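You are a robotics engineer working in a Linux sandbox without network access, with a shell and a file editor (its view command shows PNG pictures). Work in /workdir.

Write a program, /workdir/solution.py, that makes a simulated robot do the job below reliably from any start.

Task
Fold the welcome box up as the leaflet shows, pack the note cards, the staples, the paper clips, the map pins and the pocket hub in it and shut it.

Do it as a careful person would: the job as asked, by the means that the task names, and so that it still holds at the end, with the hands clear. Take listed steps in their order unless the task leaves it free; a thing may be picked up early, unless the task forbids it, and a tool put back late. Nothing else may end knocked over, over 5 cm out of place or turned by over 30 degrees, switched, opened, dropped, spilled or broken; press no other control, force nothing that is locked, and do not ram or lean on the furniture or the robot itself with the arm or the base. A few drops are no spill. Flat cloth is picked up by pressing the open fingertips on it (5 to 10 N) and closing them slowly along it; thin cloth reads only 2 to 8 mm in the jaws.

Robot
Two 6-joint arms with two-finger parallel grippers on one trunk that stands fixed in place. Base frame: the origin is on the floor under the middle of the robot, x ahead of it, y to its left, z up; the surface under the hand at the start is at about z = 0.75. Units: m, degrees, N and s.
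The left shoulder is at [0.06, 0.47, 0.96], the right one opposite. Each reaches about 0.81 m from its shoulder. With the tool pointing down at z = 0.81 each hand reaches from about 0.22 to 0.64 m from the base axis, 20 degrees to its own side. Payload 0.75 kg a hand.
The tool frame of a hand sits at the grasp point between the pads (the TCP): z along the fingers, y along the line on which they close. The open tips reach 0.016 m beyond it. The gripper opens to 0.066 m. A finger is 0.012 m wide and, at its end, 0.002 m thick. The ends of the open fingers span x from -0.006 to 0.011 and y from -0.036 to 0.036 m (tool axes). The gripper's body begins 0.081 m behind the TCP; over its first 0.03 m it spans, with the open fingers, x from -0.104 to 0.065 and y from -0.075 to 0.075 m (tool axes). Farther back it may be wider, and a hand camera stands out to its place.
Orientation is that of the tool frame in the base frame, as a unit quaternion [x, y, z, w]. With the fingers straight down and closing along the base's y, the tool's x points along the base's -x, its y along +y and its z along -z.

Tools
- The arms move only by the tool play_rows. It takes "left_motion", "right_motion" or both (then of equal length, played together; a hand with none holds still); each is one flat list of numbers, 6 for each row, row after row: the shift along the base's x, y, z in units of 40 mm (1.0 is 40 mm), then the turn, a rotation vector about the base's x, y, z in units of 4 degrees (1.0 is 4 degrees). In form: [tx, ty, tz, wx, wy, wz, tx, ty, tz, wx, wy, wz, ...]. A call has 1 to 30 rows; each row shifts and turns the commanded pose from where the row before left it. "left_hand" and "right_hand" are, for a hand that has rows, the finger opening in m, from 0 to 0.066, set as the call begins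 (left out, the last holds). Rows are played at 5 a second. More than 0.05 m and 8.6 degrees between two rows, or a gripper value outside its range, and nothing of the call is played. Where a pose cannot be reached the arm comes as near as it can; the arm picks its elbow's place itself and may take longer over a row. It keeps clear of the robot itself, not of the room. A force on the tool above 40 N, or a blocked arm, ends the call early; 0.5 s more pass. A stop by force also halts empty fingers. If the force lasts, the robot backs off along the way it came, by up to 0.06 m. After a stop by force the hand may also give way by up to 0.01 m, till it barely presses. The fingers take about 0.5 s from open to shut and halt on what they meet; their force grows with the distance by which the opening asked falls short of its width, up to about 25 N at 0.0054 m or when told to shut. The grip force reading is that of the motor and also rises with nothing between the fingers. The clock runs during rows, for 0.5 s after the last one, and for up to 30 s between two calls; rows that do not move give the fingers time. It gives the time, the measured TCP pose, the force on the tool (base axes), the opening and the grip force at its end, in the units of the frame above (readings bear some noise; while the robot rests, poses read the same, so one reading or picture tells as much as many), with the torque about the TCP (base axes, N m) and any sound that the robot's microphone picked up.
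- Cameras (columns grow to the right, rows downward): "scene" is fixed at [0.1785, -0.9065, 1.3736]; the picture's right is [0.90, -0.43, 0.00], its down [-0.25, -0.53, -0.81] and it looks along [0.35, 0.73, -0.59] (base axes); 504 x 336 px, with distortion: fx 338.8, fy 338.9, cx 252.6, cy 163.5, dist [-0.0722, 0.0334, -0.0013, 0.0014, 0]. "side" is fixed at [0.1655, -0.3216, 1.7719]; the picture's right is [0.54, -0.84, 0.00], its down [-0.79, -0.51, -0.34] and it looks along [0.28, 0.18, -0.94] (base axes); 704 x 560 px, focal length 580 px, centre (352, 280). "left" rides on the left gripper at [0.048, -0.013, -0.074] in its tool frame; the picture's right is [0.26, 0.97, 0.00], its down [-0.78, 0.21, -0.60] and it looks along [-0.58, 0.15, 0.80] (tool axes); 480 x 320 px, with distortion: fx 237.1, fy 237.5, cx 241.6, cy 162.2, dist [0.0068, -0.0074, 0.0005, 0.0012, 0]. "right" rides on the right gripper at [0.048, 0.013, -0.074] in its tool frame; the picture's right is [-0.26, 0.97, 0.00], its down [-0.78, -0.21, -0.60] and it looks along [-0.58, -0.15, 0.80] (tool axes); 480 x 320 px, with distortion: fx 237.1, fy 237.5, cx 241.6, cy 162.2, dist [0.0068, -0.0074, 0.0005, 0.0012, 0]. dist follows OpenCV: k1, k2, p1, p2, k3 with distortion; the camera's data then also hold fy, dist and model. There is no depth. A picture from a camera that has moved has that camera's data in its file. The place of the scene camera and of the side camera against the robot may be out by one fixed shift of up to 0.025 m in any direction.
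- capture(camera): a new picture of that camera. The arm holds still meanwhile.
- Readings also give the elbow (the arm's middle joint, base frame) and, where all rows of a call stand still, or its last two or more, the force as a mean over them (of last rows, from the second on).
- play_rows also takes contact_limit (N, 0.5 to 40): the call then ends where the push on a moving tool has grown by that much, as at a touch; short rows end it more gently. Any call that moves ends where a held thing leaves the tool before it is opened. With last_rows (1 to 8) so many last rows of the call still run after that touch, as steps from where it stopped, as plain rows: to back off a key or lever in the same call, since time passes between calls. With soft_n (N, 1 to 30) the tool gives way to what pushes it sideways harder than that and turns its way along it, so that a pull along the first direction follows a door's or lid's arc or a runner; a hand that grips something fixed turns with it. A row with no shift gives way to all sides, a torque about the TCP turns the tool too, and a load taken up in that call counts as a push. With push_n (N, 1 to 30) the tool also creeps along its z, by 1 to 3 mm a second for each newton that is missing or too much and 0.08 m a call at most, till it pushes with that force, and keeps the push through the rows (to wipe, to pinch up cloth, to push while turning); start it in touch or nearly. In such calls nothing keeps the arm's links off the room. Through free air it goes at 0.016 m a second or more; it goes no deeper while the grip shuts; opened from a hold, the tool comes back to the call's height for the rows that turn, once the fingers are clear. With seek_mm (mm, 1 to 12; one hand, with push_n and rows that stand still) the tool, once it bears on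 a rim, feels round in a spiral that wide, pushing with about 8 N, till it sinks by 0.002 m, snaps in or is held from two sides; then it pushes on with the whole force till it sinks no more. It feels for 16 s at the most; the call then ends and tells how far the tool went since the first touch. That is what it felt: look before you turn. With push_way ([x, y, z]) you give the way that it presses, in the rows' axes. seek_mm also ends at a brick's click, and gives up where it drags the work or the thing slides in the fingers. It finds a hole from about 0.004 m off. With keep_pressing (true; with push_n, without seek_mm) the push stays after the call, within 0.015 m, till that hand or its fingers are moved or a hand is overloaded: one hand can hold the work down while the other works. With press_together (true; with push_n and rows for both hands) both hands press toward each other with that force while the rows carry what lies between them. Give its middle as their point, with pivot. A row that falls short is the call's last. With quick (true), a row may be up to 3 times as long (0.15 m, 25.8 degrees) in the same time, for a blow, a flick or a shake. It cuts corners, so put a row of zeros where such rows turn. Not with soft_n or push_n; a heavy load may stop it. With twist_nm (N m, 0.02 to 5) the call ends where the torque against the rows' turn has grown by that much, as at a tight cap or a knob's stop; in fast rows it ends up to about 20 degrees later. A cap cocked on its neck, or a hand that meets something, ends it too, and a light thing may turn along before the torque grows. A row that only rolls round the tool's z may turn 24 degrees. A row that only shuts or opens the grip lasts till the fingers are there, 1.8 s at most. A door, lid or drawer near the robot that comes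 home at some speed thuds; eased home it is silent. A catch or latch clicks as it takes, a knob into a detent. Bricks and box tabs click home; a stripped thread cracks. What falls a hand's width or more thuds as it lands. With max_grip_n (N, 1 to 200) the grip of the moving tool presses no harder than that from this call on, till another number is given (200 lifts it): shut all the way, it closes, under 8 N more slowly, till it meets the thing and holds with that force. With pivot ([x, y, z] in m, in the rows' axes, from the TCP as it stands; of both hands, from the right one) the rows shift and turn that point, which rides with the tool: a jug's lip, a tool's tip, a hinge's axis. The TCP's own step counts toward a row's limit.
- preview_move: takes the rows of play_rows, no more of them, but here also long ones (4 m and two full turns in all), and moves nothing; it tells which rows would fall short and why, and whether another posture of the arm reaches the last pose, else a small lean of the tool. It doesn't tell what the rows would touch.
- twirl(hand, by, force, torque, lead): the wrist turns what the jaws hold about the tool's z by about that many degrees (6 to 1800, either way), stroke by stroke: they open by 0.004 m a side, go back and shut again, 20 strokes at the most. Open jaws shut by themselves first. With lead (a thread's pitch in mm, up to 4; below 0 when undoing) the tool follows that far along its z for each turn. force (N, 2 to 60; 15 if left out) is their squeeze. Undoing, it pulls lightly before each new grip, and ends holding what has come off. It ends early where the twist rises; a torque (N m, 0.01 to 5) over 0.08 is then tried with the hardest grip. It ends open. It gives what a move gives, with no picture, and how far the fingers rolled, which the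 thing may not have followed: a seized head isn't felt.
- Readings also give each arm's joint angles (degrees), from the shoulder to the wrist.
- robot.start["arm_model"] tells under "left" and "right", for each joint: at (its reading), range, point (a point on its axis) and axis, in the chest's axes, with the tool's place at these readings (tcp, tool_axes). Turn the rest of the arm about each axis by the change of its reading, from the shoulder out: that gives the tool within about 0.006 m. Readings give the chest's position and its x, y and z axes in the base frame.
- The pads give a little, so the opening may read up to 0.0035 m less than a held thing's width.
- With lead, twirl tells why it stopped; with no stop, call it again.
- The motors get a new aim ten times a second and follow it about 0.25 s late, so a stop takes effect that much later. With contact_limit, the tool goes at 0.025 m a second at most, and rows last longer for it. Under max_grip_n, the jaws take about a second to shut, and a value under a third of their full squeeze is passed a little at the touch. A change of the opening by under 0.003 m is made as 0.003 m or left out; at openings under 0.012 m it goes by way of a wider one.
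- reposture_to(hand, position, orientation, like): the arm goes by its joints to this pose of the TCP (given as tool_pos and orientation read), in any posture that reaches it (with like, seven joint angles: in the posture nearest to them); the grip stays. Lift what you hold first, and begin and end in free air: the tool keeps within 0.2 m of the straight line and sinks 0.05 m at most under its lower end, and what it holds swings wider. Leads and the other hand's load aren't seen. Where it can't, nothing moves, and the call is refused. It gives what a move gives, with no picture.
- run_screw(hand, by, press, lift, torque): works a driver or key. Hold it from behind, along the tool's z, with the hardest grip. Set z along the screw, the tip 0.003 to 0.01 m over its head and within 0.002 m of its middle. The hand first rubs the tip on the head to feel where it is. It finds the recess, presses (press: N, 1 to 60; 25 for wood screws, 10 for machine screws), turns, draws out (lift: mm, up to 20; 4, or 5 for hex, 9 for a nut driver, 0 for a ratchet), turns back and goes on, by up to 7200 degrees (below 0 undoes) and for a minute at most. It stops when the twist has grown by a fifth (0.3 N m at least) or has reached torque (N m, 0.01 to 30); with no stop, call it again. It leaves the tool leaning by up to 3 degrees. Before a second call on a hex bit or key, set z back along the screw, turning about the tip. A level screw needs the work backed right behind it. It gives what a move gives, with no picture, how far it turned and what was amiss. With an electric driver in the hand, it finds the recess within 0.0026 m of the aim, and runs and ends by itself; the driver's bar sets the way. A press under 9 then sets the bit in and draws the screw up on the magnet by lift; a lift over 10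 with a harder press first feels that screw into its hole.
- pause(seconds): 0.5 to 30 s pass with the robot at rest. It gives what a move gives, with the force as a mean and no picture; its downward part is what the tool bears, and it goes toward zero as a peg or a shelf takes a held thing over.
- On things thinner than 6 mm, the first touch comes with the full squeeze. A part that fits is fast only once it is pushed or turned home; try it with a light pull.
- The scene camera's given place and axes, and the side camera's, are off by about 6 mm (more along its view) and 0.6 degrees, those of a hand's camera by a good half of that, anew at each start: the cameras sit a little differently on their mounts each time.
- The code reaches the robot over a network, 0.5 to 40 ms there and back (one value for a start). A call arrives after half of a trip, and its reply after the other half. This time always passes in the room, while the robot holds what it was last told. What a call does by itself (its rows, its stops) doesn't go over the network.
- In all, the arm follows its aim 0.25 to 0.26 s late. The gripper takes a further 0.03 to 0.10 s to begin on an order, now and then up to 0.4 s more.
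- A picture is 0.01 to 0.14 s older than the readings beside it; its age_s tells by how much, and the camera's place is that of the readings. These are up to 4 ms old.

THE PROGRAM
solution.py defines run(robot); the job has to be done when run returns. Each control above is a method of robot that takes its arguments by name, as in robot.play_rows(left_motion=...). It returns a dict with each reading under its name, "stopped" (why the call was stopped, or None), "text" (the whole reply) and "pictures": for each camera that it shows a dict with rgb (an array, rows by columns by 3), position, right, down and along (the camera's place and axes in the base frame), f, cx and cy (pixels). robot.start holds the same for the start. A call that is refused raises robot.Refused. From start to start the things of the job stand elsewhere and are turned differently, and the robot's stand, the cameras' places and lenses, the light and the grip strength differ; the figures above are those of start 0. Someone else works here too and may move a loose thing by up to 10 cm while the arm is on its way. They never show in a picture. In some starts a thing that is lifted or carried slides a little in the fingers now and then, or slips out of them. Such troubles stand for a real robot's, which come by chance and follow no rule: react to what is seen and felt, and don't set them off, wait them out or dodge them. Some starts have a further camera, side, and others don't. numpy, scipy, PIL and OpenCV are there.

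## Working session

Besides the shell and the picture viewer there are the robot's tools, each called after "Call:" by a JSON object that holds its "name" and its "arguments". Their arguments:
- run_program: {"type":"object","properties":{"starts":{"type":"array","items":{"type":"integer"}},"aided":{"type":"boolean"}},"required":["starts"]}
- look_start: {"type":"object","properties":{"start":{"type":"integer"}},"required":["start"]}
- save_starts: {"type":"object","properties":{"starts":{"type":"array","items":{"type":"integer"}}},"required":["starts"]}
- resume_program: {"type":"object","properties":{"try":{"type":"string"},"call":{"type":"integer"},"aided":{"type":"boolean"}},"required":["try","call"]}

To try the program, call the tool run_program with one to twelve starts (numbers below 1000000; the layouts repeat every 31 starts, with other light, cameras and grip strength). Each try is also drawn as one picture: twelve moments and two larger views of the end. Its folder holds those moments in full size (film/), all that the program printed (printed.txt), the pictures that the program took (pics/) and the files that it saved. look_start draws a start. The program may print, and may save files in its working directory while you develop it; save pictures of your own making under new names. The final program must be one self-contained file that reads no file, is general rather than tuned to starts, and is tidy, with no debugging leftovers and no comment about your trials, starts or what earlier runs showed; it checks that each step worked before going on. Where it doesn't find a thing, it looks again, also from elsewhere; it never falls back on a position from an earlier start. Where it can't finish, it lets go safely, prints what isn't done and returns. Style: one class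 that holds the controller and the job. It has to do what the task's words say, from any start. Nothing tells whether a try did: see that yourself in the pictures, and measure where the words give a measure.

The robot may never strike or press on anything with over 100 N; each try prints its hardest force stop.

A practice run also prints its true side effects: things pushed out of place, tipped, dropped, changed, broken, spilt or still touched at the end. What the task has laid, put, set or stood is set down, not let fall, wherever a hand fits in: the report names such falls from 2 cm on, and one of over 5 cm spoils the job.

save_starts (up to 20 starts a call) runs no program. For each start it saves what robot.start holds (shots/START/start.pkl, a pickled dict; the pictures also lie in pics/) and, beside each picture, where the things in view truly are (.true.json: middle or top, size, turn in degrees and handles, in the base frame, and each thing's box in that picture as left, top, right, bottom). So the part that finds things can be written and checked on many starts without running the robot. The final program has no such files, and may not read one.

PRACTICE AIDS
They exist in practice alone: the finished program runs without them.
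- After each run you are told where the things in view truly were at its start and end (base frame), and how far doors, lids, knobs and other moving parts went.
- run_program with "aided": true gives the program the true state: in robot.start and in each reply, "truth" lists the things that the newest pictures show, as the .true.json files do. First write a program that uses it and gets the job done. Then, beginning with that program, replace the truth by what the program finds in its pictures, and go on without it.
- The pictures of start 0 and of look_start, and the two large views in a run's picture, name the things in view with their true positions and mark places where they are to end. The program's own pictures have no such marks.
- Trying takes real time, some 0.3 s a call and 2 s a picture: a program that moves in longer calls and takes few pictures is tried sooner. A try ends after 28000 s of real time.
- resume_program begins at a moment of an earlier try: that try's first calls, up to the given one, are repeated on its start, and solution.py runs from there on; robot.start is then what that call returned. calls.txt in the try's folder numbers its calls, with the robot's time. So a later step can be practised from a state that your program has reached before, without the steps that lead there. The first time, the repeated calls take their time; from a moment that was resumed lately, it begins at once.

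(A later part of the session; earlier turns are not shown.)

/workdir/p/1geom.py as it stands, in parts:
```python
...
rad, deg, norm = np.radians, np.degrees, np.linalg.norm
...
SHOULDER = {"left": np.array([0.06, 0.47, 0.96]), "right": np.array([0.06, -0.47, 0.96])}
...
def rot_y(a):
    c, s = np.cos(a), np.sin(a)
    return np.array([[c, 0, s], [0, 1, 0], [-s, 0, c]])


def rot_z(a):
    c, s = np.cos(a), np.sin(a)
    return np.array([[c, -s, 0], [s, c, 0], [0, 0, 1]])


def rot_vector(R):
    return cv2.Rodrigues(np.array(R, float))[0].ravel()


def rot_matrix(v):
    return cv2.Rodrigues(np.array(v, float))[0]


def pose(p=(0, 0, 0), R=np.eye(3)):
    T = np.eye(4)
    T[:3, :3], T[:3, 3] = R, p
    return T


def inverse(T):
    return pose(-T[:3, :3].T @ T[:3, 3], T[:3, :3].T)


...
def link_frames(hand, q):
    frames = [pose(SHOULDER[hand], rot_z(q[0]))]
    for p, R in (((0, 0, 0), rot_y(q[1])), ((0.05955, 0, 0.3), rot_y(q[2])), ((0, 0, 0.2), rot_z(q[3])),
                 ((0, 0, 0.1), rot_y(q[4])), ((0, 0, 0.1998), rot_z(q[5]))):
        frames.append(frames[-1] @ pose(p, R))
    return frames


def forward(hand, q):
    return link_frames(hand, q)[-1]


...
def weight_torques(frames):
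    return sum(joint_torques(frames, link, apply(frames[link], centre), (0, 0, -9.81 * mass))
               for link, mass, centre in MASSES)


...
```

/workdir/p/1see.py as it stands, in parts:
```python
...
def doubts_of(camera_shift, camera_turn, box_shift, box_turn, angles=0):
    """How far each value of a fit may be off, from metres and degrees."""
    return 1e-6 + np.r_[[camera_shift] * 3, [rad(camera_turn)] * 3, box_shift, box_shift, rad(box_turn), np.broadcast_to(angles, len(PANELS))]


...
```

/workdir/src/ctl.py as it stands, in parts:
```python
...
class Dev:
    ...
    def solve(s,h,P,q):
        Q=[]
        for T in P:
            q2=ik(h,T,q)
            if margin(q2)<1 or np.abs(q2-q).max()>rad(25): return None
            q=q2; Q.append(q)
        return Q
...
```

```bash
cd /workdir; cat p/4job.py; cat p/dev.py p/x.py; cat mk o
```

```text
    # ------------------------------------------------------------------ moving and holding the box

    def crease(self, name, along=0.0, turned=False):
        """The frame on a panel's crease, fixed to its parent or turned with it: x outward, z toward the box's inside."""
        panel = PANELS[name]
        return panel_frames(self.place, self.angle)[name if turned else panel.parent] @ panel.crease @ pose((0, along, 0))

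    def arrange(self, plan):
        """Slides the box to the nearest place where the plan finds a good way, and gives that way."""
        for slack in (0, 8, 16):
            here, found = self.place, (-np.inf, None)
            for cost, place in self.places():
                if GOOD - slack - cost <= found[0]:
                    break
                self.place = place
                way = plan()
                self.place = here
                if way and min(way.score, GOOD - slack) - cost > found[0] and (place is here or self.shift_way(place)):
                    found = min(way.score, GOOD - slack) - cost, place, way
            if found[1] is here:
                self.make_room(found[2].hand, found[2].path)
                return found[2]
            if found[1] is None:
                break
            self.shift_box(found[1])
        raise Trouble("there is no place where the hands get at the box")

    def places(self):
        """The places that the box can be slid to, cheapest first; while it is flat it can't be turned."""
        here, rim = self.place, on_panels(pose(), self.angle, EDGES.panel[::3], EDGES.middle[::3])
        corners = np.c_[PANELS["floor"].outline, np.zeros(4)]

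        def room(place):
            return min(self.furniture_room(apply(place, rim)) - 0.01, self.table_room(apply(place, corners)).min() + 0.02)

        yield 0, here
        least = min(0, room(here)) - 0.003
        moves = np.array(list(product(np.arange(-0.24, 0.25, 0.02), np.arange(-0.39, 0.4, 0.03), rad(range(-176, 177, 8)) if self.handles() else [0])))
        costs = 3 + norm(moves * (40, 40, 6), axis=1)
        for cost, (x, y, turn) in zip(np.sort(costs), moves[np.argsort(costs)]):
            place = pose((x, y, 0)) @ here @ pose(R=rot_z(turn))
            if room(place) >= least + 0.003 and all(room(blend(here, place, s)) > least for s in np.linspace(0.1, 0.9, 7)):
                yield cost + 1000 * max(0, -room(place)), place

    def handles(self):
        return [name for name in ("left side", "right side") if self.angle[name] > 75]

    def shift_way(self, goal):
        """To take a standing side near its top, or else to press on the floor, and to slide the box to a place."""
        if self.handles():
            grips = [tip_at(self.crease(name, 0, True), (0.022, 0, 0), axes((-1, lean, 0), (0, 0, side)))
                     for name, side, lean in product(self.handles(), (1, -1), (0, -0.5, 0.5))]
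            ways = [Rec(hand=hand, grip=grip, cost=20 + 20 * grip[2, 2]) for hand, grip in product(SHOULDER, grips)]
        else:
            ways = [Rec(hand=hand, grip=leaning(hand, apply(self.place, (0, 0.01, BOARD + 0.0001 * tilt)), tilt), cost=0.1 * tilt)
                    for hand, tilt in product(SHOULDER, (0, 20, 35))]
        for way in ways:
            way.poses = [blend(self.place, goal, s) @ inverse(self.place) @ way.grip for s in np.linspace(0, 1, 9)]
        return self.best(ways, lambda way: way.poses, 0.03)

    def shift_box(self, goal):
        way = self.shift_way(goal)
        hand = way.hand
        self.park(OTHER[hand])
        self.travel(hand, pose((0, 0, 0.04)) @ way.grip, opening=0.03 if self.handles() else WIDE, max_grip_n=200)
        self.move(hand, way.grip, speed=0.05)
        if self.handles():
            self.stay(hand, opening=0)
            self.move(hand, *way.poses[1:], speed=0.07, spin=18)
            self.stay(hand, opening=0.024)
        else:
            self.press(hand, 10)
            self.move(hand, *way.poses[1:], speed=0.05, force=3.3 * unit(goal[:3, 3] - self.place[:3, 3]) - (0, 0, 10))
            self.stay(hand, 2, force=(0, 0, -10))
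        self.place = goal
        self.let_go(hand, 0.045)
        self.look(hand)

    def anchored(self, way, opening, points, tilts=(10, 30, 42, 54)):
        """Adds to a way how the other hand can hold the box down meanwhile, at one of these points of it."""
        if way:
            hand = OTHER[way.hand]
            holds = [Rec(hand=hand, down=leaning(hand, apply(self.place, point) + (0, 0, 0.008 * np.sin(rad(tilt))), tilt, 0, swing), cost=0.05 * tilt + 0.5 * i)
                     for (i, point), tilt, swing in product(enumerate(points), tilts, (0, -35, 35))]
            way.hold = self.best(holds, lambda hold: [pose((0, 0, 0.03)) @ hold.down, hold.down], 0.02, self.cloud(way.hand, way.path, opening))
            if way.hold:
                way.score = min(way.score, way.hold.score)
                return way

    def hold_down(self, hold, newtons):
        self.travel(hold.hand, pose((0, 0, 0.02)) @ hold.down, opening=0.02, max_grip_n=200)
        self.move(hold.hand, hold.down, speed=0.04)
        self.press(hold.hand, newtons)

    def let_go(self, hand, height=0.08):
        """Takes the load off the fingertips without dragging them, and lifts them."""
        start = self.aim(hand)
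        inward = unit((SHOULDER[hand] - start[:3, 3]) * (1, 1, 0))
        for lift in ((0, 0, height), (0, 0, height) + 0.3 * height * inward, (0, 0, 0.025), (0, 0, 0.012)):
            poses = [pose((0, 0, z)) @ start for z in (0.0005, 0.001, 0.0015, 0.002, 0.003, 0.006, 0.012) if self.arm[hand].force.any()]
            if joint_path(hand, in_rows(start, poses + [pose(lift) @ start], 0.1, 30), self.arm[hand].q):
                break
        self.move(hand, *poses, pose(lift) @ start, force=(0, 0, 0))

    # ------------------------------------------------------------------ folding

    def stance(self, way, pin, opening, tilt, z=0.0):
        """One fingertip on the card beside a crease, the other out over the panel, tilted toward the first."""
        z += BOARD / 2 + 0.0015 * np.sin(rad(tilt))
        R, tip = axes((0, 0, -1), (way.side, 0, 0)), (0, -way.side * opening / 2, TIP)
        T = tip_at(way.frame, (-pin, 0, z), rot_y(-rad(tilt)) @ R, tip)
        for _ in range(3 if way.planar and tilt > 0 else 0):
            out = way.frame[:3, :3].T @ (T[:3, 3] - SHOULDER[way.hand])
            lean = np.arctan(out[1] / out[0] * np.sin(rad(tilt)))
            T = tip_at(way.frame, (-pin, 0, z + 0.0055 * abs(np.sin(lean))), rot_y(-rad(tilt)) @ rot_x(lean) @ R, tip)
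        return T

    def pinch_way(self, name, tilt=50):
        frame, ways = self.crease(name), []
        for hand, side, planar in product(SHOULDER, (1, -1), (False, True)):
            out = frame[:3, :3].T @ (frame[:3, 3] - SHOULDER[hand])
            if not planar or abs(out[1]) < 0.4 * out[0]:
                ways.append(Rec(hand=hand, frame=frame, side=side, planar=planar, tilt=tilt, cost=2 * planar))
        return self.best(ways, lambda way: [self.stance(way, 0.015, WIDE, 0, 0.06), self.stance(way, 0.015, WIDE, -3)]
                         + [self.stance(way, 0.028, 0.045, t) for t in np.linspace(0, tilt, 6)], 0.05)

    def fold(self, name, least, goal):
        """Rolls a panel over, stroke by stroke, till it stays at the least angle or beyond."""
        length = apply(inverse(PANELS[name].crease), np.c_[PANELS[name].outline, PANELS[name].outline[:, 0]])[:, 0].max()
        hold = goal / self.keep
        for _ in range(8):
            if self.angle[name] >= least:
                return
            way = self.arrange(lambda: self.pinch_way(name))
            held = self.stroke(way, max(0, self.angle[name]), length + 0.047 * (name == "wall top"), hold)
            self.angle[name] = max(self.angle[name], min(self.keep * held, held - 16))
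            self.look(way.hand, name)
            self.p(name, f"hold {hold:.0f} held {held:.0f} set {self.angle[name]:.1f} score {way.score:.0f}")
            if self.angle[name] > 0.85 * goal:
                hold = min(168, hold + (goal - self.angle[name]) / self.keep * (held > hold - 8))
        raise Trouble(f"the {name} doesn't stay up")

    def stroke(self, way, angle, length, goal):
        """One finger pins the card inside the crease; the other takes the panel by its edge and rolls it over."""
        hand, slides, reach = way.hand, angle > 52, length * np.cos(rad(angle))
        pin = min(0.035 if slides else 0.019, WIDE - reach - 0.002)
        span = min(WIDE, pin + max(0, reach) + 0.007)
        lean = -deg((BOARD + 0.0007) / span) if angle < 5 else 0

        def stance(opening, tilt, z=0.0):
            return self.stance(way, pin, opening, tilt, z)

        self.travel(hand, stance(span, lean, 0.012 + length * np.sin(rad(angle))), 0.8, opening=span, max_grip_n=200)
        self.move(hand, stance(span, lean, 0.004), speed=0.06)
        self.move(hand, stance(span, lean), speed=0.02)
        self.press(hand, 22)
        asked = least = jaw_gap(length, pin, goal, way.tilt) - 0.001
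        if not slides:
            asked = max(least, jaw_gap(length, pin, angle, 0) - 0.02)
            self.move(hand, stance(jaw_gap(length, pin, angle, 0), lean), speed=0.007, opening=asked, max_grip_n=10)
        self.note(hand, f"closed pin {pin:.3f}")
        for tilts in np.array_split(np.linspace(0, way.tilt, 21), 4):
            span, grip = self.opening(hand), {}
            if slides:
                asked = max(least, jaw_gap(length, pin, np.interp(tilts[-1], (0, way.tilt), (angle + 12, goal)), tilts[-1]) - 0.0025)
                grip = dict(opening=asked, max_grip_n=18)
            spans = np.linspace(span, asked + 0.002 if slides else span - 0.002, len(tilts))
            self.move(hand, *map(stance, spans, tilts), force=(0, 0, -21) - way.frame[:3, 0] * tilts[-1] / 20, **grip)
            self.note(hand, f"tilt {tilts[-1]:.0f} asked {asked:.3f}")
        self.wait(7)
        held = max((a for a in range(175) if jaw_gap(length, pin, a, way.tilt) > self.opening(hand) - 0.001), default=way.tilt)
        span = min(WIDE, self.opening(hand) + 0.008)
        self.move(hand, *[stance(span, way.tilt)] * 2, opening=span, max_grip_n=200, force=(0, 0, -12))
        self.move(hand, *[stance(WIDE, t) for t in np.linspace(way.tilt, 0, 9)[1:]], opening=WIDE, spin=40)
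        self.let_go(hand, 0.055)
        return held

    def ear_way(self, name, goal):
        """To take an ear from above and turn it, while the other hand holds the flat end of the box down."""
        frame = self.crease(name)
        up, x = np.sign(frame[2, 1]), np.sign(PANELS[name].crease[0, 3])
        ways = [Rec(hand=hand, cost=0.2 * lean, grip=tip_at(pose(), (0.038 + 0.0006 * lean, up * 0.002, 0), axes((np.tan(rad(lean)), -up, 0), (0, 0, side))))
                for hand, side, lean in product(SHOULDER, (1, -1), (0, 20) if "front" in name else (0,))]
        points = [(-0.08 * x, -0.165, BOARD), (0, -0.165, BOARD), (0.08 * x, -0.165, BOARD), (-0.06 * x, 0.2, BOARD), (-0.06 * x, 0.26, BOARD)]
        for way in ways:
            way.held = lambda a, z=0.0, grip=way.grip: pose((0, 0, z)) @ frame @ pose(R=rot_y(-rad(a))) @ grip
        ways = [self.anchored(self.best([way], lambda way: [way.held(a) for a in np.linspace(self.angle[name], goal, 8)], 0), 0, points)
                for way in ways]
        return max(filter(None, ways), key=lambda way: way.score, default=None)

    def fold_ear(self, name, low, high):
        """Turns an ear past its place, or back from it, till it rests between these angles."""
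        goal, over = (low + high) / 2, 0
        for _ in range(5):
            angle = self.angle[name]
            if low <= angle <= high:
                return
            turn = min(168, (goal + over) / self.keep) if angle < low else goal - 15
            way = self.arrange(lambda: self.ear_way(name, turn))
            hand = way.hand
            self.hold_down(way.hold, 14)
            self.travel(hand, way.held(angle, 0.035), 0.83, opening=0.022, max_grip_n=200)
            self.move(hand, way.held(angle), speed=0.06)
            self.stay(hand, opening=0)
            self.move(hand, *[way.held(a, 0.002) for a in np.linspace(angle, turn, 22)], spin=41)
            self.wait(8)
            self.note(hand, "turned")
            self.move(hand, *[way.held(a, 0.002) for a in np.linspace(turn, goal, 9)[1:]], spin=41)
            self.stay(hand, opening=0.018)
            self.move(hand, way.held(goal, 0.04))
            self.let_go(way.hold.hand)
            self.angle[name] = goal
            self.look(hand, name)
            self.p(name, f"turn {turn:.0f} set {self.angle[name]:.1f} score {way.score:.0f}")
            over += np.clip(goal - self.angle[name], 0, 6)
        raise Trouble(f"the {name} doesn't stay turned in")

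    def raise_sides(self):
        sides = sorted(("left side", "right side"), key=lambda name: -getattr(self.pinch_way(name), "score", -99))
        for name in sides:
            self.fold(name, 88, 90)

    def turn_ears(self):
        for name, low, high in (("back ear", 87, 96), ("front ear", 84, 90)):
            for side in ("left ", "right "):
                self.fold_ear(side + name, low, high)


import pickle, copy, time, traceback
np.set_printoptions(precision=4,suppress=True,linewidth=200)
KNOWN=('taken','stopped','text','t','truth','pictures','chest position','chest axes','arm_model')
def short(k): return ''.join(w[0] for w in k.split())
class Dev(BoxPacker):
    def __init__(s,robot,state=None):
        super().__init__(robot); s.log=[]; s.truth={}; s.n=0; s.out=[]; s.states={}; s.last={}
        if state: s.__dict__.update(pickle.load(open(f'/workdir/runs/{state[0]}/states.pkl','rb'))[state[1]])
        s.verbose=False; s.rescue=True; s.take(robot.start)
    def p(s,*a): s.out.append(' '.join(str(x) for x in a))
    def mark(s,name=None):
        s.states[s.n]=copy.deepcopy({k:v for k,v in s.__dict__.items() if k not in('robot','reading','log','out','states','light')})
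        if name: s.p('MARK',name,s.n,'t',s.reading['t'])
    def call(s,control,**a):
        s.n+=1; r=s.take(super().call(control,**a))
        if control=='capture':
            c=a['camera']; s.log.append(dict(cam=c,tag=str(s.n),pic=r['pictures'][c],r={k:v for k,v in s.reading.items() if k not in('pictures','truth','text')},truth=dict(s.truth),fresh=s.fresh))
        return r
    def take(s,r):
        s.fresh=set()
        for t in r.get('truth') or []:
            k=t['name'].replace('welcome box ',''); s.truth[k]=t; s.fresh.add(k)
        if r.get('stopped'): s.p(s.n,'STOP',r['stopped'][:110])
        for k in r:
            if k not in KNOWN and not k.startswith(('left_','right_')) and 'allow a turn' not in k and k!='stops so far': s.p(s.n,'NOTE',k[:60],':',str(r[k])[:90])
        return r
    def cap(s,c): s.call('capture',camera=c)
    def truebox(s):
        tr=s.truth; a=[(0,0)];b=[tr['welcome box']['centre'][:2]]
        for k,p in PANELS.items():
            if p.parent=='floor' and k in s.fresh: a.append(p.crease[:2,3]);b.append(tr[k]['pivot'][:2])
        a=np.array(a)@[1,1j];b=np.array(b)@[1,1j]
        yaw=np.angle(((b-b.mean())*np.conj(a-a.mean())).sum()+0.01*np.exp(1j*rad(tr['welcome box']['yaw']))); c=b.mean()-a.mean()*np.exp(1j*yaw)
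        return pose([c.real,c.imag,0.75],rot_z(yaw))
    def perr(s,A,B=None):
        B=s.truebox() if B is None else B
        return ' '.join(f'{v:.1f}' for v in (*(A[:2,3]-B[:2,3])*1000,deg(wrap(2*(heading(A)-heading(B))))/2))
    def shown(s,k,t):
        new=abs(s.last.get(k,0)-t['now'])>1.2
        if new: s.last[k]=t['now']
        return new
    def tr(s):
        if 'welcome box' not in s.fresh: return ''
        b=s.truth['welcome box']
        return ' '.join(map(str,['@',*b['centre'][:2],round(b['yaw'])%360,f"tilt{b['tilt']}" if b['tilt'] else '',*[short(k)+'='+str(round(t['now'])) for k,t in s.truth.items() if 'now' in t and k in s.fresh and s.shown(k,t)]]))
    def note(s,h,tag=''):
        if not s.verbose: return
        if isinstance(s.verbose,str): s.cap(OTHER[h] if s.verbose=='other' else s.verbose)
        B=s.place[:3,:3]; s.mark()
        s.p(f'{s.n:3d}',tag,'e',*(B.T@(s.tool(h)[:3,3]-s.aim(h)[:3,3])*1000).round().astype(int),'F',*(B.T@s.reading[h+'_ft_force']).round().astype(int),'op',round(s.opening(h)*1000,1),round(s.reading[h+'_grasp_force']),s.tr())
    def track(s,view,names,reach):
        s.log[-1]['track']=dict(pose=view.pose,mask=np.packbits(np.isnan(view.shade)),names=names,reach=reach,place=s.place,angle=dict(s.angle))
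        f=super().track(view,names,reach)
        if 'welcome box' in s.fresh:
            bad={k:round(f.angles[k]-s.truth[k]['now']) for k in PANELS if k in s.fresh and abs(f.angles[k]-s.truth[k]['now'])>2.5}
            s.p(s.n,'look',view.hand[0],'' if f.sure else 'UNSURE',f'{f.hits:.0f} {f.share:.2f} err',s.perr(f.place),*[f'{short(k)}{v:+d}' for k,v in bad.items()],s.tr())
            if s.rescue and f.sure and (any(abs(v)>8 for v in bad.values()) or norm(f.place[:2,3]-s.truebox()[:2,3])>0.008):
                s.p('RESCUE'); f.place=s.truebox(); f.angles.update({k:s.truth[k]['now'] for k in bad}); s.angle.update({k:s.truth[k]['now'] for k in bad})
        else: s.p(s.n,'look',view.hand[0],f.sure,f'{f.hits:.0f} {f.share:.2f}',*[f'{short(k)}={f.angles[k]:.0f}' for k in names])
        return f
    def look(s,*a,**k):
        super().look(*a,**k); s.mark()
    def shift_box(s,goal):
        s.p('shift to',goal[:2,3].round(3),round(deg(heading(goal)))%360); super().shift_box(goal)
    def survey(s):
        super().survey(); cv2.imwrite('light.png',np.uint8(np.clip(np.nan_to_num(s.light),0,1.2)*200)[::-1,::-1])
        for h,a in s.arm.items(): s.p(h,deg(a.offset).round(1),(a.eye[:3,3]*1000).round(1))
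        if s.truth:
            s.fresh=set(s.truth); t=s.truth.get('goods tray')
            s.p('box err',s.perr(s.place),s.tr(),'tray err',t and s.perr(s.tray,pose(t['centre'],rot_z(rad(t['yaw'])))),'edge',s.near_limit[1][[0,-1]].round(3))
        s.mark('surveyed')
def run(robot):
    t0=time.time(); d=Dev(robot,STATE)
    try: job(d)
    except Exception: d.p(traceback.format_exc()[-600:])
    d.p('real',round(time.time()-t0),'cpu',round(time.process_time()),'sim',d.reading['t'],'calls',d.n)
    pickle.dump(d.log,open('log.pkl','wb')); pickle.dump(d.states,open('states.pkl','wb')); open('out.txt','w').write('\n'.join(d.out)+'\n')
STATE=None
def job(d):
    for h in SHOULDER: d.sync(h)
    d.survey()
    d.raise_sides(); d.mark('sides')
    d.turn_ears(); d.mark('ears')
#!/bin/sh
cd /workdir; cat p/[0-9]*.py p/dev.py p/x.py > solution.py; python3 -m py_compile solution.py
#!/bin/sh
cd /workdir; n=${1:-$(ls runs | tail -1 | cut -c1-3)}; for r in runs/$n*; do echo "== $r"; grep -v '^ *[~^]*$' $r/out.txt | grep -v "${2:-zzzz}"; done
```

```bash
cd /workdir; cat src/job5.py; cat lib.py; cat mock.py m1.py; cat t13.py
```

```text
    # ------------------------------------------------------------------ folding

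    def crease(self, name, along=0.0):
        """The frame on a panel's crease, fixed to its parent: x outward, z toward the box's inside."""
        return panel_frames(self.place, self.angle)[PANELS[name].parent] @ PANELS[name].crease @ pose((0, along, 0))

    def best(self, hand, options, poses_of, opening):
        """The option whose poses the arm follows with the most room."""
        rated = []
        for option in options:
            poses = poses_of(option)
            path = joint_path(hand, in_rows(poses[0], poses, 0.2, 40))
            if path is not None and self.room(hand, path, opening) > -0.008:
                room = min(joint_room(q) for q in path)
                swing = deg(np.abs(np.diff(path, axis=0)).sum())
                rated.append((min(room, 25) - 0.05 * swing - 0.02 * deg(np.abs(path[0] - self.arm[hand].q).sum())
                              + 2000 * min(0.01, self.room(hand, path, opening)), option))
        if not rated:
            raise Trouble(f"the {hand} hand can't get there")
        return max(rated, key=lambda pair: pair[0])[1]

    def stance(self, way, pin, opening, tilt, z=0.0):
        """One fingertip on the card beside a crease, the other out over the panel, tilted toward the first."""
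        z += BOARD / 2 + 0.0015 * np.sin(rad(tilt))
        R, tip = axes((0, 0, -1), (way.side, 0, 0)), (0, -way.side * opening / 2, TIP)
        T = tip_at(way.frame, (pin, 0, z), rot_y(-rad(tilt)) @ R, tip)
        for _ in range(3 if way.planar and tilt > 0 else 0):
            out = way.frame[:3, :3].T @ (T[:3, 3] - SHOULDER[way.hand])
            lean = np.arctan(out[1] / out[0] * np.sin(rad(tilt)))
            T = tip_at(way.frame, (pin, 0, z + 0.0055 * abs(np.sin(lean))),
                       rot_y(-rad(tilt)) @ rot_x(lean) @ R, tip)
        return T

    def pinch_way(self, name, tilt, hand="right"):
        ways = [Rec(hand=hand, frame=self.crease(name, along), side=side, planar=planar, tilt=tilt, along=along, pin=0.035, slides=52)
                for along in (0,) for side in (1, -1) for planar in (False, True)]
        out = ways[0].frame[:3, :3].T @ (ways[0].frame[:3, 3] - SHOULDER[hand])
        ways = [w for w in ways if not w.planar or abs(out[1]) < 0.65 * out[0]]
        return self.best(hand, ways, lambda w: [self.stance(w, -0.015, WIDE, 0, 0.08), self.stance(w, -0.015, WIDE, -3)]
                         + [self.stance(w, 0, 0.045, t) for t in np.linspace(0, tilt, 16)], WIDE)

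    def fingertip(self, way, which):
        """Where the pinning (-1) or the lifting (1) fingertip is against the crease."""
        return apply(inverse(way.frame) @ self.tool(way.hand), (0, which * way.side * self.opening(way.hand) / 2, TIP))

    def stroke(self, way, name, length, goal):
        """One finger pins the card inside the crease; the other takes the panel by its edge and rolls it over."""
        hand, angle = way.hand, max(0, self.angle[name])
        way.frame, slides = self.crease(name, way.along), angle > way.slides
        reach = length * np.cos(rad(angle))
        pin = min(way.pin if slides else 0.019, WIDE - reach - 0.002)
        span = min(WIDE, pin + max(0, reach) + 0.007)
        lean = -deg((BOARD + 0.0007) / span) if angle < 5 else 0

        def stance(opening, tilt, z=0.0):
            return self.stance(way, -pin, opening, tilt, z)

        self.travel(hand, stance(span, lean, 0.012 + length * np.sin(rad(angle))), 0.8, opening=span, max_grip_n=200)
        self.move(hand, stance(span, lean, 0.004), speed=0.06)
        self.move(hand, stance(span, lean), speed=0.02)
        self.press(hand, 22)
        asked = 1
        least = jaw_gap(length, pin, goal, way.tilt) - 0.0025
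        if not slides:
            asked = max(least, jaw_gap(length, pin, angle, 0) - 0.02)
            self.move(hand, stance(jaw_gap(length, pin, angle, 0), lean), speed=0.007, opening=asked, max_grip_n=10)
        self.note(hand, f"closed pin {pin:.3f}")
        for tilts in np.array_split(np.linspace(0, way.tilt, 21), 4):
            span, grip = self.opening(hand), {}
            if slides:
                asked = max(least, jaw_gap(length, pin, np.interp(tilts[-1], (0, way.tilt), (angle + 12, goal)), tilts[-1]) - 0.0025)
                grip = dict(opening=asked, max_grip_n=18)
            spans = np.linspace(span, asked + 0.002 if slides else span - 0.002, len(tilts))
            self.move(hand, *map(stance, spans, tilts), force=(0, 0, -21) - way.frame[:3, 0] * tilts[-1] / 20, **grip)
            self.note(hand, f"tilt {tilts[-1]:.0f} asked {asked:.3f}")
        self.wait(7)
        span = min(WIDE, self.opening(hand) + 0.008)
        self.move(hand, *[stance(span, way.tilt)] * 2, opening=span, max_grip_n=200, force=(0, 0, -12))
        self.move(hand, *[stance(WIDE, t) for t in np.linspace(way.tilt, 0, 9)[1:]], opening=WIDE, spin=40)
        self.note(hand, "untilted")
        self.let_go(hand, 0.055)

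    def drag(self, point, shift):
        """Slides the box by pressing on it at this point of its floor."""
        hand = "right"
        start = apply(self.place, (*point, BOARD))
        way = start - SHOULDER[hand]
        down = tip_at(pose(), start, rot_z(np.arctan2(way[1], way[0])) @ DOWN)
        shift = np.r_[shift, 0]
        self.travel(hand, pose((0, 0, 0.015)) @ down, opening=0.02)
        self.move(hand, down, speed=0.04)
        self.stay(hand, 2, force=(0, 0, -9))
        self.move(hand, pose(shift) @ down, speed=0.05, force=(0, 0, -9) + 4.5 * unit(shift))
        self.stay(hand, 2, force=(0, 0, -9))
        self.move(hand, pose(shift + (0, 0, 0.07)) @ down, force=(0, 0, 0))

    def leaning(self, hand, point, tilt, roll=0):
        """The fingertips on a point, the tool leaning back toward its shoulder."""
        out = point - SHOULDER[hand]
        return tip_at(pose(), point, rot_z(np.arctan2(out[1], out[0])) @ rot_y(-rad(tilt)) @ DOWN @ rot_z(rad(roll)))

    def hold_down(self, hand, point, tilts=(35,), newtons=14, rolls=(0,)):
        poses = [self.leaning(hand, apply(self.place, point) + (0, 0, 0.0055 * np.sin(rad(tilt))), tilt, roll)
                 for tilt in tilts for roll in rolls]
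        down = self.best(hand, poses, lambda T: [pose((0, 0, 0.05)) @ T, T], 0.02)
        self.travel(hand, pose((0, 0, 0.02)) @ down, 0.84, opening=0.02, max_grip_n=200)
        self.move(hand, down, speed=0.04)
        self.press(hand, newtons)

    def let_go(self, hand, height=0.08):
        self.move(hand, *[pose((0, 0, z)) @ self.aim(hand) for z in (0.0005, 0.001, 0.0015, 0.002, 0.003, 0.006, 0.012, height)],
                  force=(0, 0, 0))

    def turn_ear(self, name, goal, hand="right", lean=0):
        frame, angle = self.crease(name), self.angle[name]
        up = np.sign(frame[2, 1])

        def held(side, a, z=0.0):
            return tip_at(frame @ pose(R=rot_y(-rad(a))), (0.038, up * (0.002 + z), 0), axes((np.tan(rad(lean)), -up, 0), (0, 0, side)))

        side = self.best(hand, (1, -1), lambda s: [held(s, a) for a in np.linspace(angle, goal, 8)], 0)
        self.travel(hand, held(side, angle, 0.035), 0.83, opening=0.022, max_grip_n=200)
        self.move(hand, held(side, angle), speed=0.06)
        self.stay(hand, opening=0, max_grip_n=200)
        self.move(hand, *[held(side, a, 0.002) for a in np.linspace(angle, goal, 22)], spin=41)
        self.wait(8)
        self.note(hand, "turned")
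        self.move(hand, *[held(side, a, 0.002) for a in np.linspace(goal, self.keep * goal, 9)[1:]], spin=41)
        self.stay(hand, opening=0.018)
        self.move(hand, held(side, self.keep * goal, 0.04))

    def shift_box(self, name, point, goal, hand="right"):
        """Takes a standing wall near its top and slides the box to a new place."""
        frame = self.crease(name, point) @ pose(R=rot_y(-rad(self.angle[name])))

        def held(side, s, z=0.0):
            T = tip_at(frame, (0.022 + z, 0, 0), axes((-1, 0, 0), (0, 0, side)))
            return blend(self.place, goal, s) @ inverse(self.place) @ T

        side = self.best(hand, (1, -1), lambda o: [held(o, s) for s in np.linspace(0, 1, 5)], 0)
        self.travel(hand, held(side, 0, 0.04), 0.84, opening=0.026, max_grip_n=200)
        self.move(hand, held(side, 0), speed=0.06)
        self.stay(hand, opening=0)
        self.move(hand, *[held(side, s) for s in np.linspace(0, 1, 6)[1:]], speed=0.06, spin=15)
        self.stay(hand, opening=0.02)
        self.move(hand, held(side, 1, 0.045))
        self.place = goal

    def straddle(self, way, x, z, tilt, opening):
        """The outer fingertip at this place against the front crease, the tool tilted away from the box."""
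        R = rot_y(rad(tilt)) @ axes((0, 0, -1), (way.side, 0, 0)) @ rot_y(rad(way.lean * np.clip(1 - tilt / 45, 0, 1)))
        return tip_at(way.frame, (x, 0, z), R, (0, way.side * opening / 2, TIP))

    def straddle_way(self, hand, steps, name="front wall", alongs=(0.025,)):
        ways = [Rec(side=side, lean=lean, frame=self.crease(name, along))
                for side in (1, -1) for lean in (0, 20, -20, 35, -35) for along in alongs]
        return self.best(hand, ways, lambda w: [self.straddle(w, *step) for step in steps], WIDE)

    def raise_front(self, hand="left"):
        def step(wall, top):
            a, b = rad(wall), rad(wall + top)
            return 0.048 * np.cos(a) + 0.031 * np.cos(b) + 0.0014 * np.sin(b), 0.048 * np.sin(a) + 0.031 * np.sin(b) - 0.0014 * np.cos(b), 50, 0.04

        top = self.angle["wall top"]
        walls = np.linspace(0, 80, 9)
        steps = [(0.108, 0.006, 50, 0.04), (0.078, 0.006, 50, 0.04)] + [step(a, top + 14) for a in walls]
        way = self.straddle_way(hand, steps)
        self.travel(hand, self.straddle(way, 0.125, 0.03, 50, 0.04), 0.86, opening=0.04, max_grip_n=200)
        self.move(hand, *[self.straddle(way, *s) for s in steps[:2]], speed=0.05)
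        self.cap('right'); self.note(hand, "under")
        for a, s in zip(walls, steps[2:]):
            self.move(hand, self.straddle(way, *s), speed=0.04, force=way.frame[:3, :3] @ rot_y(-rad(a + 15)) @ (0, 0, 4))
            self.catch_up(hand)
            self.cap('right'); self.note(hand, f"raise {a} room {self.room(hand, [self.arm[hand].q], 0.04):.3f} R{self.reading['right_ft_force']}")
        self.wait(6)
        self.move(hand, self.straddle(way, 0.085, 0.055, 50, 0.04), force=(0, 0, 0))

    def lock_front(self, hand="left"):
        """One finger rolls the inner wall over and down; the other holds the front wall upright against it."""
        steps = [((0.11, 0.022, 50, 0.058), (0, 0)), ((0.06, 0.022, 50, 0.058), (2, 0)), ((0.03, 0.024, 50, 0.058), (4, 0)),
                 ((0.015, 0.024, 50, 0.058), (5, 2)), ((0.004, 0.024, 50, 0.058), (5, 3)),
                 ((0.003, 0.025, 38, 0.054), (4, 5)), ((0.003, 0.026, 25, 0.051), (3, 8)), ((0.003, 0.024, 17, 0.047), (2, 9)),
                 ((0.003, 0.021, 10, 0.042), (2, 8)), ((0.003, 0.016, 3, 0.035), (2, 5)), ((0.002, 0.011, -4, 0.026), (2, 3))]
        way = self.straddle_way(hand, [step for step, _ in steps])
        self.lockway = way
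        self.move(hand, self.straddle(way, *steps[0][0]), opening=0.058, max_grip_n=200)
        out = way.frame[:3, :3]
        for step, (inward, down) in steps[1:]:
            self.move(hand, self.straddle(way, *step), speed=0.03, spin=14, force=out @ (-inward, 0, -down), opening=step[3])
            self.catch_up(hand)
            self.cap('right'); self.note(hand, f"lock {step} room {self.room(hand, [self.arm[hand].q], step[3]):.3f} R{self.reading['right_ft_force']}")
            self.mark(self.n)
        self.stay(hand, 3, opening=0)
        self.cap('right'); self.note(hand, "squeezed")
        self.mark(self.n)

    def lift_lid(self, wing, hand="right"):
        hinge = self.crease("back wall")
        frame = self.crease(wing) @ pose(R=rot_y(-rad(self.angle[wing])))
        at = apply(inverse(hinge) @ frame, (0.022, 0, 0)) + (0.015, 0, 0)
        R0 = hinge[:3, :3].T @ frame[:3, :3]

        def held(side, a, z=0.0):
            return tip_at(hinge, rot_y(-rad(a)) @ at, rot_y(-rad(0.5 * a)) @ R0 @ axes((-1, 0, 0), (0, 0, side))) @ pose((0, 0, -z))

        side = self.best(hand, (1, -1), lambda s: [held(s, a) for a in np.linspace(0, 42, 5)], 0)
        self.travel(hand, held(side, 0, 0.035), 0.84, opening=0.026, max_grip_n=200)
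        self.move(hand, held(side, 0), speed=0.06)
        self.stay(hand, opening=0)
        for angles in np.array_split(np.linspace(0, 42, 12), 3):
            self.move(hand, *[held(side, a) for a in angles], speed=0.07)
            self.cap('left'); self.note(hand, f"lift {angles[-1]} room {self.room(hand, [self.arm[hand].q], 0):.3f}")
        self.wait(5)
        self.move(hand, *[held(side, a) for a in np.linspace(42, 24, 5)])
        self.stay(hand, opening=0.025)
        self.move(hand, held(side, 24, 0.05))

    def on_lid(self, way, wall, lid, along, tilt, off=0.0):
        """The fingertips on the outside of the lid, this far from its crease."""
        a, b = rad(wall), rad(wall + lid)
        point = 0.0475 * np.array([np.cos(a), 0, np.sin(a)]) + rot_y(-b) @ (along, 0, -BOARD / 2 - off - 0.0055 * abs(np.sin(b + rad(tilt))))
        return tip_at(self.crease("back wall", way.along), point, rot_y(rad(tilt)) @ rot_x(rad(way.lean)) @ axes((0, 0, -1), (0, way.side, 0)))

    def sweep_lid(self, steps, hand="right"):
        ways = [Rec(side=side, lean=lean, along=0) for side in (1, -1) for lean in (0, 15, -15)]
        way = self.best(hand, ways, lambda w: [self.on_lid(w, *step) for step in steps], 0.012)
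        self.travel(hand, self.on_lid(way, *steps[0]), 0.9, opening=0.012, max_grip_n=200)
        for step in steps[1:]:
            self.move(hand, self.on_lid(way, *step), speed=0.05)
            self.cap('scene'); self.note(hand, f"sweep {np.round(step, 3)} room {self.room(hand, [self.arm[hand].q], 0):.3f} L{self.reading['left_ft_force']}")
            self.mark(self.n)
        return way

    def raise_back(self, hand="right"):
        def step(wall, lid, along=0.133, off=0.0):
            a, b = rad(wall), rad(wall + lid)
            x, _, z = 0.0475 * np.array([np.cos(a), 0, np.sin(a)]) + rot_y(-b) @ (along, 0, -BOARD / 2 - off)
            return x, z, 52, WIDE

        wall, lid = self.angle["back wall"], self.angle["lid"]
        steps = [step(wall, lid, 0.185, 0.015), step(wall, lid, off=0.015)] + [
            step(a, b) for a, b in zip(np.linspace(wall, 80, 7), np.linspace(lid + 6, lid + 14, 7))]
        way = self.straddle_way(hand, steps, "back wall", (0,))
        self.travel(hand, self.straddle(way, *steps[0]) @ pose((0, 0, -0.04)), 0.9, opening=WIDE, max_grip_n=200)
        self.move(hand, *[self.straddle(way, *s) for s in steps[:2]], speed=0.06)
        for s in steps[2:]:
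            self.move(hand, self.straddle(way, *s), speed=0.06)
            self.cap('scene'); self.note(hand, f"raise room {self.room(hand, [self.arm[hand].q], WIDE):.3f} L{self.reading['left_ft_force']}")
        self.wait(6)
        self.move(hand, *[self.straddle(way, *step(a, lid, off=0.005)) for a in (85, 70, 52)], self.straddle(way, *step(52, lid, 0.2, 0.05)))
import glob,pickle,json,time,sys
for f in sorted(glob.glob('/workdir/p/1*.py')): exec(open(f).read())
exec(''.join(open(f).read() for f in sorted(glob.glob('/workdir/p/[2-9]*.py'))))
np.set_printoptions(precision=4,suppress=True,linewidth=200)
FLAT={n:0.0 for n in PANELS}
def things(n):
    return {t['name'].replace('welcome box ',''):t for c in ('left','right','side','scene') for f in glob.glob(f'/workdir/shots/{n}/pics/000_{c}.true.json') for t in json.load(open(f))['things']}
def truebox(tr,fresh=None):
    a=[(0,0)];b=[tr['welcome box']['centre'][:2]]
    for k,p in PANELS.items():
        if p.parent=='floor' and k in tr and (fresh is None or k in fresh): a.append(p.crease[:2,3]);b.append(tr[k]['pivot'][:2])
    a=np.array(a)@[1,1j];b=np.array(b)@[1,1j]
    yaw=np.angle(((b-b.mean())*np.conj(a-a.mean())).sum()+0.004*np.exp(1j*rad(tr['welcome box']['yaw']))); c=b.mean()-a.mean()*np.exp(1j*yaw)
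    return pose([c.real,c.imag,0.75],rot_z(yaw))
def perr(A,B): return np.r_[(A[:2,3]-B[:2,3])*1000,deg(wrap(heading(A)-heading(B)))].round(1)
def draw(view,fit,z=1):
    im=cv2.resize(np.clip(view.rgb*230/np.percentile(view.rgb,98),0,255).astype(np.uint8),None,fx=z,fy=z,interpolation=cv2.INTER_CUBIC); s=fit.seen
    for p,k,w,m,o in zip(project(view,on_panels(fit.place,fit.angles,s.panel,s.point),fit.camera),s.kind,s.weight,fit.miss,s.open):
        if o: cv2.circle(im,tuple(int(v) for v in ((p+.5)*z-.5)*16),18,[(0,255,0),(0,200,255),(255,255,0),(0,140,0)][k] if w>0.1 and abs(m)<1 else (255,0,0),-1,cv2.LINE_AA,4)
    return im
def montage(ims,n=3,w=1440):
    ims=[cv2.resize(i,ims[0].shape[1::-1]) for i in ims]
    while len(ims)%n: ims.append(ims[0]*0)
    im=np.vstack([np.hstack(ims[i:i+n]) for i in range(0,len(ims),n)])
    cv2.imwrite('/workdir/v/a.png',cv2.resize(im,None,fx=w/im.shape[1],fy=w/im.shape[1],interpolation=cv2.INTER_AREA)[...,::-1])
class Replay:
    """BoxPacker on logged pictures"""
    def __new__(cls,run):
        L=pickle.load(open(f'/workdir/runs/{run}/log.pkl','rb')); r=Rec(start=L[0]['r']); b=BoxPacker(r); b.p=print; b.L=L
        def snap(e):
            r.capture=lambda camera: dict(e['r'],pictures={camera:e['pic']}); return b.snap(e['cam'])
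        b.view=snap; return b
cv2.imwrite('/workdir/v/a.png',np.zeros((8,8,3),np.uint8))
from lib import *
import traceback
EDGE={}
class Mock(BoxPacker):
    def __init__(s,n):
        st=pickle.load(open(f'shots/{n}/start.pkl','rb')); super().__init__(Rec(start=st,Refused=KeyError)); s.out=[]; s.rows=0; s.tr=things(n)
        s.place=truebox(s.tr); V=[]
        try: s.tray,s.near_limit,s.far_limit=pickle.load(open(f'v/map{n}.pkl','rb'))
        except OSError:
            for c in ('scene','side'):
                v=view_of(st['pictures'][c]); v.pose=s.place@inverse(search_box(v,[s.place],s.angle,0.06,0.004)[0])@v.pose; V.append(v)
            s.map_table(V)
            c=np.array([s.tr[k]['centre'] for k in ('note cards','map pins','pocket hub') if k in s.tr])
            if norm(s.tray[:2,3]-(c[0]+c[1:].mean(0))[:2]/2)>0.05:
                d=c[1:].mean(0)-c[0]; s.tray=pose((*(c[0]+c[1:].mean(0))[:2]/2,TABLE),rot_z(np.arctan2(d[1],d[0])+np.pi/2)); print('tray fixed',n)
            pickle.dump((s.tray,s.near_limit,s.far_limit),open(f'v/map{n}.pkl','wb'))
        for h in SHOULDER: s.park(h)
    def p(s,*a): pass
    def note(s,*a): pass
    def mark(s,*a): pass
    def play(s,hand,path,opening=None,force=None,**o):
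        a=s.arm[hand]; a.q=path[-1]; s.rows+=len(path)+2.5
        if opening is not None: a.opening=opening
        if force is not None: a.force=np.array(force,float)
    def reposture(s,h,q): s.arm[h].q=q; s.out.append('REPOST')
    def tool(s,h): return s.aim(h)
    def opening(s,h): return s.arm[h].opening
    def true_up(s,h): pass
    def catch_up(s,h): pass
    def press(s,h,n): s.stay(h,4,force=(0,0,-n))
    def wait(s,t): s.rows+=5*t
    def snap(s,h): return Rec(q=s.arm[h].q)
    def track(s,v,names,reach): return Rec(sure=True,place=s.place,angles=s.angle)
    def stroke(s,way,angle,length,goal):
        super().stroke(way,angle,length,goal); return min(goal,55+angle*1.6)
    def shift_box(s,g): s.out.append(f'>({g[0,3]*100:.0f},{g[1,3]*100:.0f},{deg(heading(g))%360:.0f})'); super().shift_box(g)
    def arrange(s,plan):
        w=super().arrange(plan); t=f'{w.hand[0]}{-w.score:.0f}'
        if t!=s.out[-1]: s.out.append(t)
        return w
def dry(n):
    m=Mock(n); t=time.time(); m.out.append(f'{n}:({m.place[0,3]*100:.0f},{m.place[1,3]*100:.0f},{deg(heading(m.place))%360:.0f})')
    try: job(m)
    except Trouble as e: m.out.append('FAIL '+str(e)[:40]+' in '+'/'.join(f.name for f in traceback.extract_tb(e.__traceback__)[2:5]))
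    return ' '.join(m.out)+f' T{m.rows/5:.0f} cpu{time.time()-t:.0f}'
def main(j):
    global job; job=j
    from multiprocessing import Pool
    cv2.setNumThreads(1)
    for r in Pool(2).imap(dry,[int(a) for a in sys.argv[1:]] or range(31)): print(r,flush=True)
from mock import *
def job(d):
    d.raise_sides(); d.out.append('E'); d.turn_ears()
    d.out.append('T'); d.fold('wall top',20,30)
main(job)
from lib import *
import os
for n in (20,0,8):
    fn=f'v/views{n}.pkl'
    if not os.path.exists(fn):
        b=Replay(f'073_start{n}'); S=pickle.load(open(f'runs/073_start{n}/states.pkl','rb')); b.arm=S[min(S)]['arm']; V=[]; B0=truebox(b.L[16]['truth'])
        for i,e in enumerate(b.L[1:]):
            if 'welcome box' not in e['fresh']: continue
            v=b.view(e); B=B0 if i<17 else truebox(e['truth'],e['fresh']); A={k:e['truth'][k]['now'] if k in e['truth'] else 0 for k in PANELS}
            P=search_box(v,[B@pose(R=rot_z(a)) for a in (-.02,0,.02)],A,0.015,0.002)[0]; v.pose=B@inverse(P)@v.pose
            for _ in range(2): f=fit_box(v,B,A,doubts_of(.005,1,0,0,0.3)); v.pose=f.camera
            if f.share>.6:
                v.true=f.camera; v.cov=np.linalg.inv(f.known[:6,:6]+np.eye(6)); v.flat=i<17; v.rgb=v.shade=None; V.append(v)
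        pickle.dump(V,open(fn,'wb'))
    V=pickle.load(open(fn,'rb'))
    for h in ('right','left'):
        E=[v for v in V if v.hand==h]
        for v in E: v.tau=weight_torques(link_frames(h,v.q)); v.X=inverse(forward(h,v.q))@v.read; v.tr=np.linalg.cholesky(np.linalg.inv(v.cov+np.diag(doubts_of(.0003 if v.flat else .0007,.05 if v.flat else .15,0,0)[:6]**2)))
        for name,use in [('off',[0]),('sag',[0,1]),('play',[0,2]),('scale',[0,3]),('base',[0,4]),('sin',[0,5,6])]:
            def res(x,sp=0):
                P=np.zeros((7,6)); P[use]=x[6:].reshape(-1,6); o=[]
                Bs=pose(SHOULDER[h]+P[4,:3]*.2,rot_matrix(P[4,3:]))@pose(-SHOULDER[h])
                for v in E:
                    q=v.q+P[0]+P[1]*v.tau/[1,3,2,.5,.5,.1]+P[2]*np.tanh(v.tau/[1,.1,.1,.03,.03,.01])+P[3]*v.q+P[5]*np.sin(v.q)+P[6]*np.cos(v.q)
                    D=inverse(v.true)@Bs@forward(h,q)@v.X@pose(x[:3],rot_matrix(x[3:6])); o.append(np.r_[D[:3,3],rot_vector(D[:3,:3])]@v.tr)
                return np.array(o) if sp else np.r_[np.ravel(o),x[:3]/.005,x[3:6]/.006,x[6:]/.03]
            r=least_squares(res,np.zeros(6+6*len(use)),method='lm')
            print(n,h,len(E),name,'rms',res(r.x,1).std().round(2),*deg(r.x[6:]).round(1).reshape(-1,6)[len(use)>1:])
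```

View /workdir/start0/pics/000_scene.png

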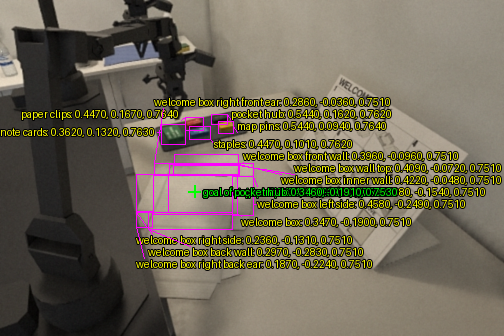

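```bash
cd /workdir; cat > t14.py <<'EOF'
from lib import *
# linear greedy model selection
D=[]
def chain(h,q,E):
    T=pose(SHOULDER[h])@E[0]@pose(R=rot_z(q[0]))
    for i,(p,R) in enumerate((((0,0,0),rot_y(q[1])),((0.05955,0,0.3),rot_y(q[2])),((0,0,0.2),rot_z(q[3])),((0,0,0.1),rot_y(q[4])),((0,0,0.1998),rot_z(q[5])))):
        T=T@pose(p)@E[i+1]@pose(R=R)
    return T
names=[f'j{j+1}{a}' for j in range(6) for a in ('x','y','z','rx','ry','rz')]+[f'{k}{j+1}' for k in('sag','play','scale','sin','cos') for j in range(6)]+['trunkx','trunky']
for n in (20,0,8):
    V=pickle.load(open(f'v/views{n}.pkl','rb'))
    for h in ('right','left'):
        E=[v for v in V if v.hand==h]
        for v in E: v.tau=weight_torques(link_frames(h,v.q)); v.X=inverse(forward(h,v.q))@v.read; v.tr=np.linalg.cholesky(np.linalg.inv(v.cov+np.diag(doubts_of(.0003 if v.flat else .0007,.05 if v.flat else .15,0,0)[:6]**2)))
        def res(x):
            P=x[12:48].reshape(6,6); Q=x[48:78].reshape(5,6); o=[]
            for v in E:
                Es=[pose(p[:3]*.2,rot_matrix(p[3:])) for p in P]
                Es[0]=pose(R=rot_matrix([-x[78]*np.sin(v.q[0])*v.tau[1]/3,x[79]*np.cos(v.q[0])*v.tau[1]/3,0]))@Es[0]
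                q=v.q+x[6:12]+Q[0]*v.tau/[1,3,2,.5,.5,.1]+Q[1]*np.tanh(v.tau/[1,.1,.1,.03,.03,.01])+Q[2]*v.q+Q[3]*np.sin(v.q)+Q[4]*np.cos(v.q)
                Dd=inverse(v.true)@chain(h,q,Es)@v.X@pose(x[:3]*.2,rot_matrix(x[3:6]*.2)); o.append(np.r_[Dd[:3,3],rot_vector(Dd[:3,:3])]@v.tr)
            return np.ravel(o)
        r=least_squares(lambda y:np.r_[res(np.r_[y,np.zeros(68)]),y/.03],np.zeros(12),method='lm'); x=np.r_[r.x,np.zeros(68)]
        r0=res(x); J=np.array([(res(x+1e-5*d)-r0)/1e-5 for d in np.eye(80)]).T
        D.append((J,r0-J@x)); print(n,h,len(E),r0.std().round(2))
def fit(S):
    c=0;X=[];R=[]
    for J,r in D:
        A=J[:,list(range(12))+[12+s for s in S]]; H=A.T@A+np.eye(A.shape[1])/.03**2; x=-np.linalg.solve(H,A.T@r); e=r+A@x
        c+=e@e+x@x/.03**2; X.append(x[12:]); R.append(e.std())
    return c,deg(np.array(X)),np.array(R)
S=[]
for _ in range(7):
    sc=sorted((fit(S+[k])[0],k) for k in range(68) if k not in S); S.append(sc[0][1])
    print([(names[k],round(c)) for c,k in sc[:4]],fit(S)[2].round(2))
print([names[k] for k in S]); print(fit(S)[1].round(2))
print(fit(list(range(5)))[0],fit(list(range(5)))[1].round(2))
EOF
python3 t14.py
```

```text
20 right 26 1.25
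20 left 9 3.04
0 right 26 1.02
0 left 9 1.09
8 right 27 1.03
8 left 9 0.87
[('j1x', 877), ('j4y', 962), ('j3y', 962), ('j2y', 962)] [1.2  2.31 0.74 0.75 1.03 0.66]
[('j1ry', 673), ('j4y', 753), ('j3y', 753), ('j2y', 753)] [1.16 2.01 0.73 0.75 0.61 0.65]
[('j1y', 621), ('scale4', 622), ('sag4', 625), ('sin4', 627)] [1.11 1.96 0.64 0.69 0.61 0.65]
[('sag3', 562), ('scale4', 565), ('sag4', 565), ('play4', 565)] [1.11 1.65 0.64 0.69 0.61 0.64]
[('scale4', 520), ('sag4', 520), ('play4', 520), ('sin4', 522)] [1.06 1.56 0.64 0.59 0.58 0.64]
[('sin6', 495), ('play6', 495), ('j2rx', 498), ('cos6', 499)] [1.04 1.49 0.61 0.59 0.58 0.64]
[('j2rx', 471), ('cos6', 476), ('play4', 477), ('j5y', 478)] [1.04 1.36 0.6  0.58 0.58 0.64]
['j1x', 'j1ry', 'j1y', 'sag3', 'scale4', 'sin6', 'j2rx']
[[ 0.31  0.12  0.64  0.32 -0.19 -0.11 -0.11]
 [ 3.81  0.97  2.09 -1.43 -0.15  0.29  0.49]
 [ 0.73  0.18  0.6   0.04  0.07 -0.13  0.09]
 [ 0.97  0.08 -0.53  0.04 -0.16  0.04  0.06]
 [ 0.11  0.69  0.06 -0.12  0.14 -0.03  0.06]
 [ 1.17  0.07  0.28 -0.14 -0.   -0.01  0.02]]
595.9313404273186 [[ 0.26  0.68 -0.05 -0.15  0.32]
 [ 3.89  1.1  -0.04 -0.03  0.61]
 [ 0.73  0.62  0.1   0.01  0.2 ]
 [ 0.9  -0.59  0.33  0.45  0.31]
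 [ 0.14  0.04  0.11  0.13  0.55]
 [ 0.97  0.43  0.39  0.08  0.13]]
```

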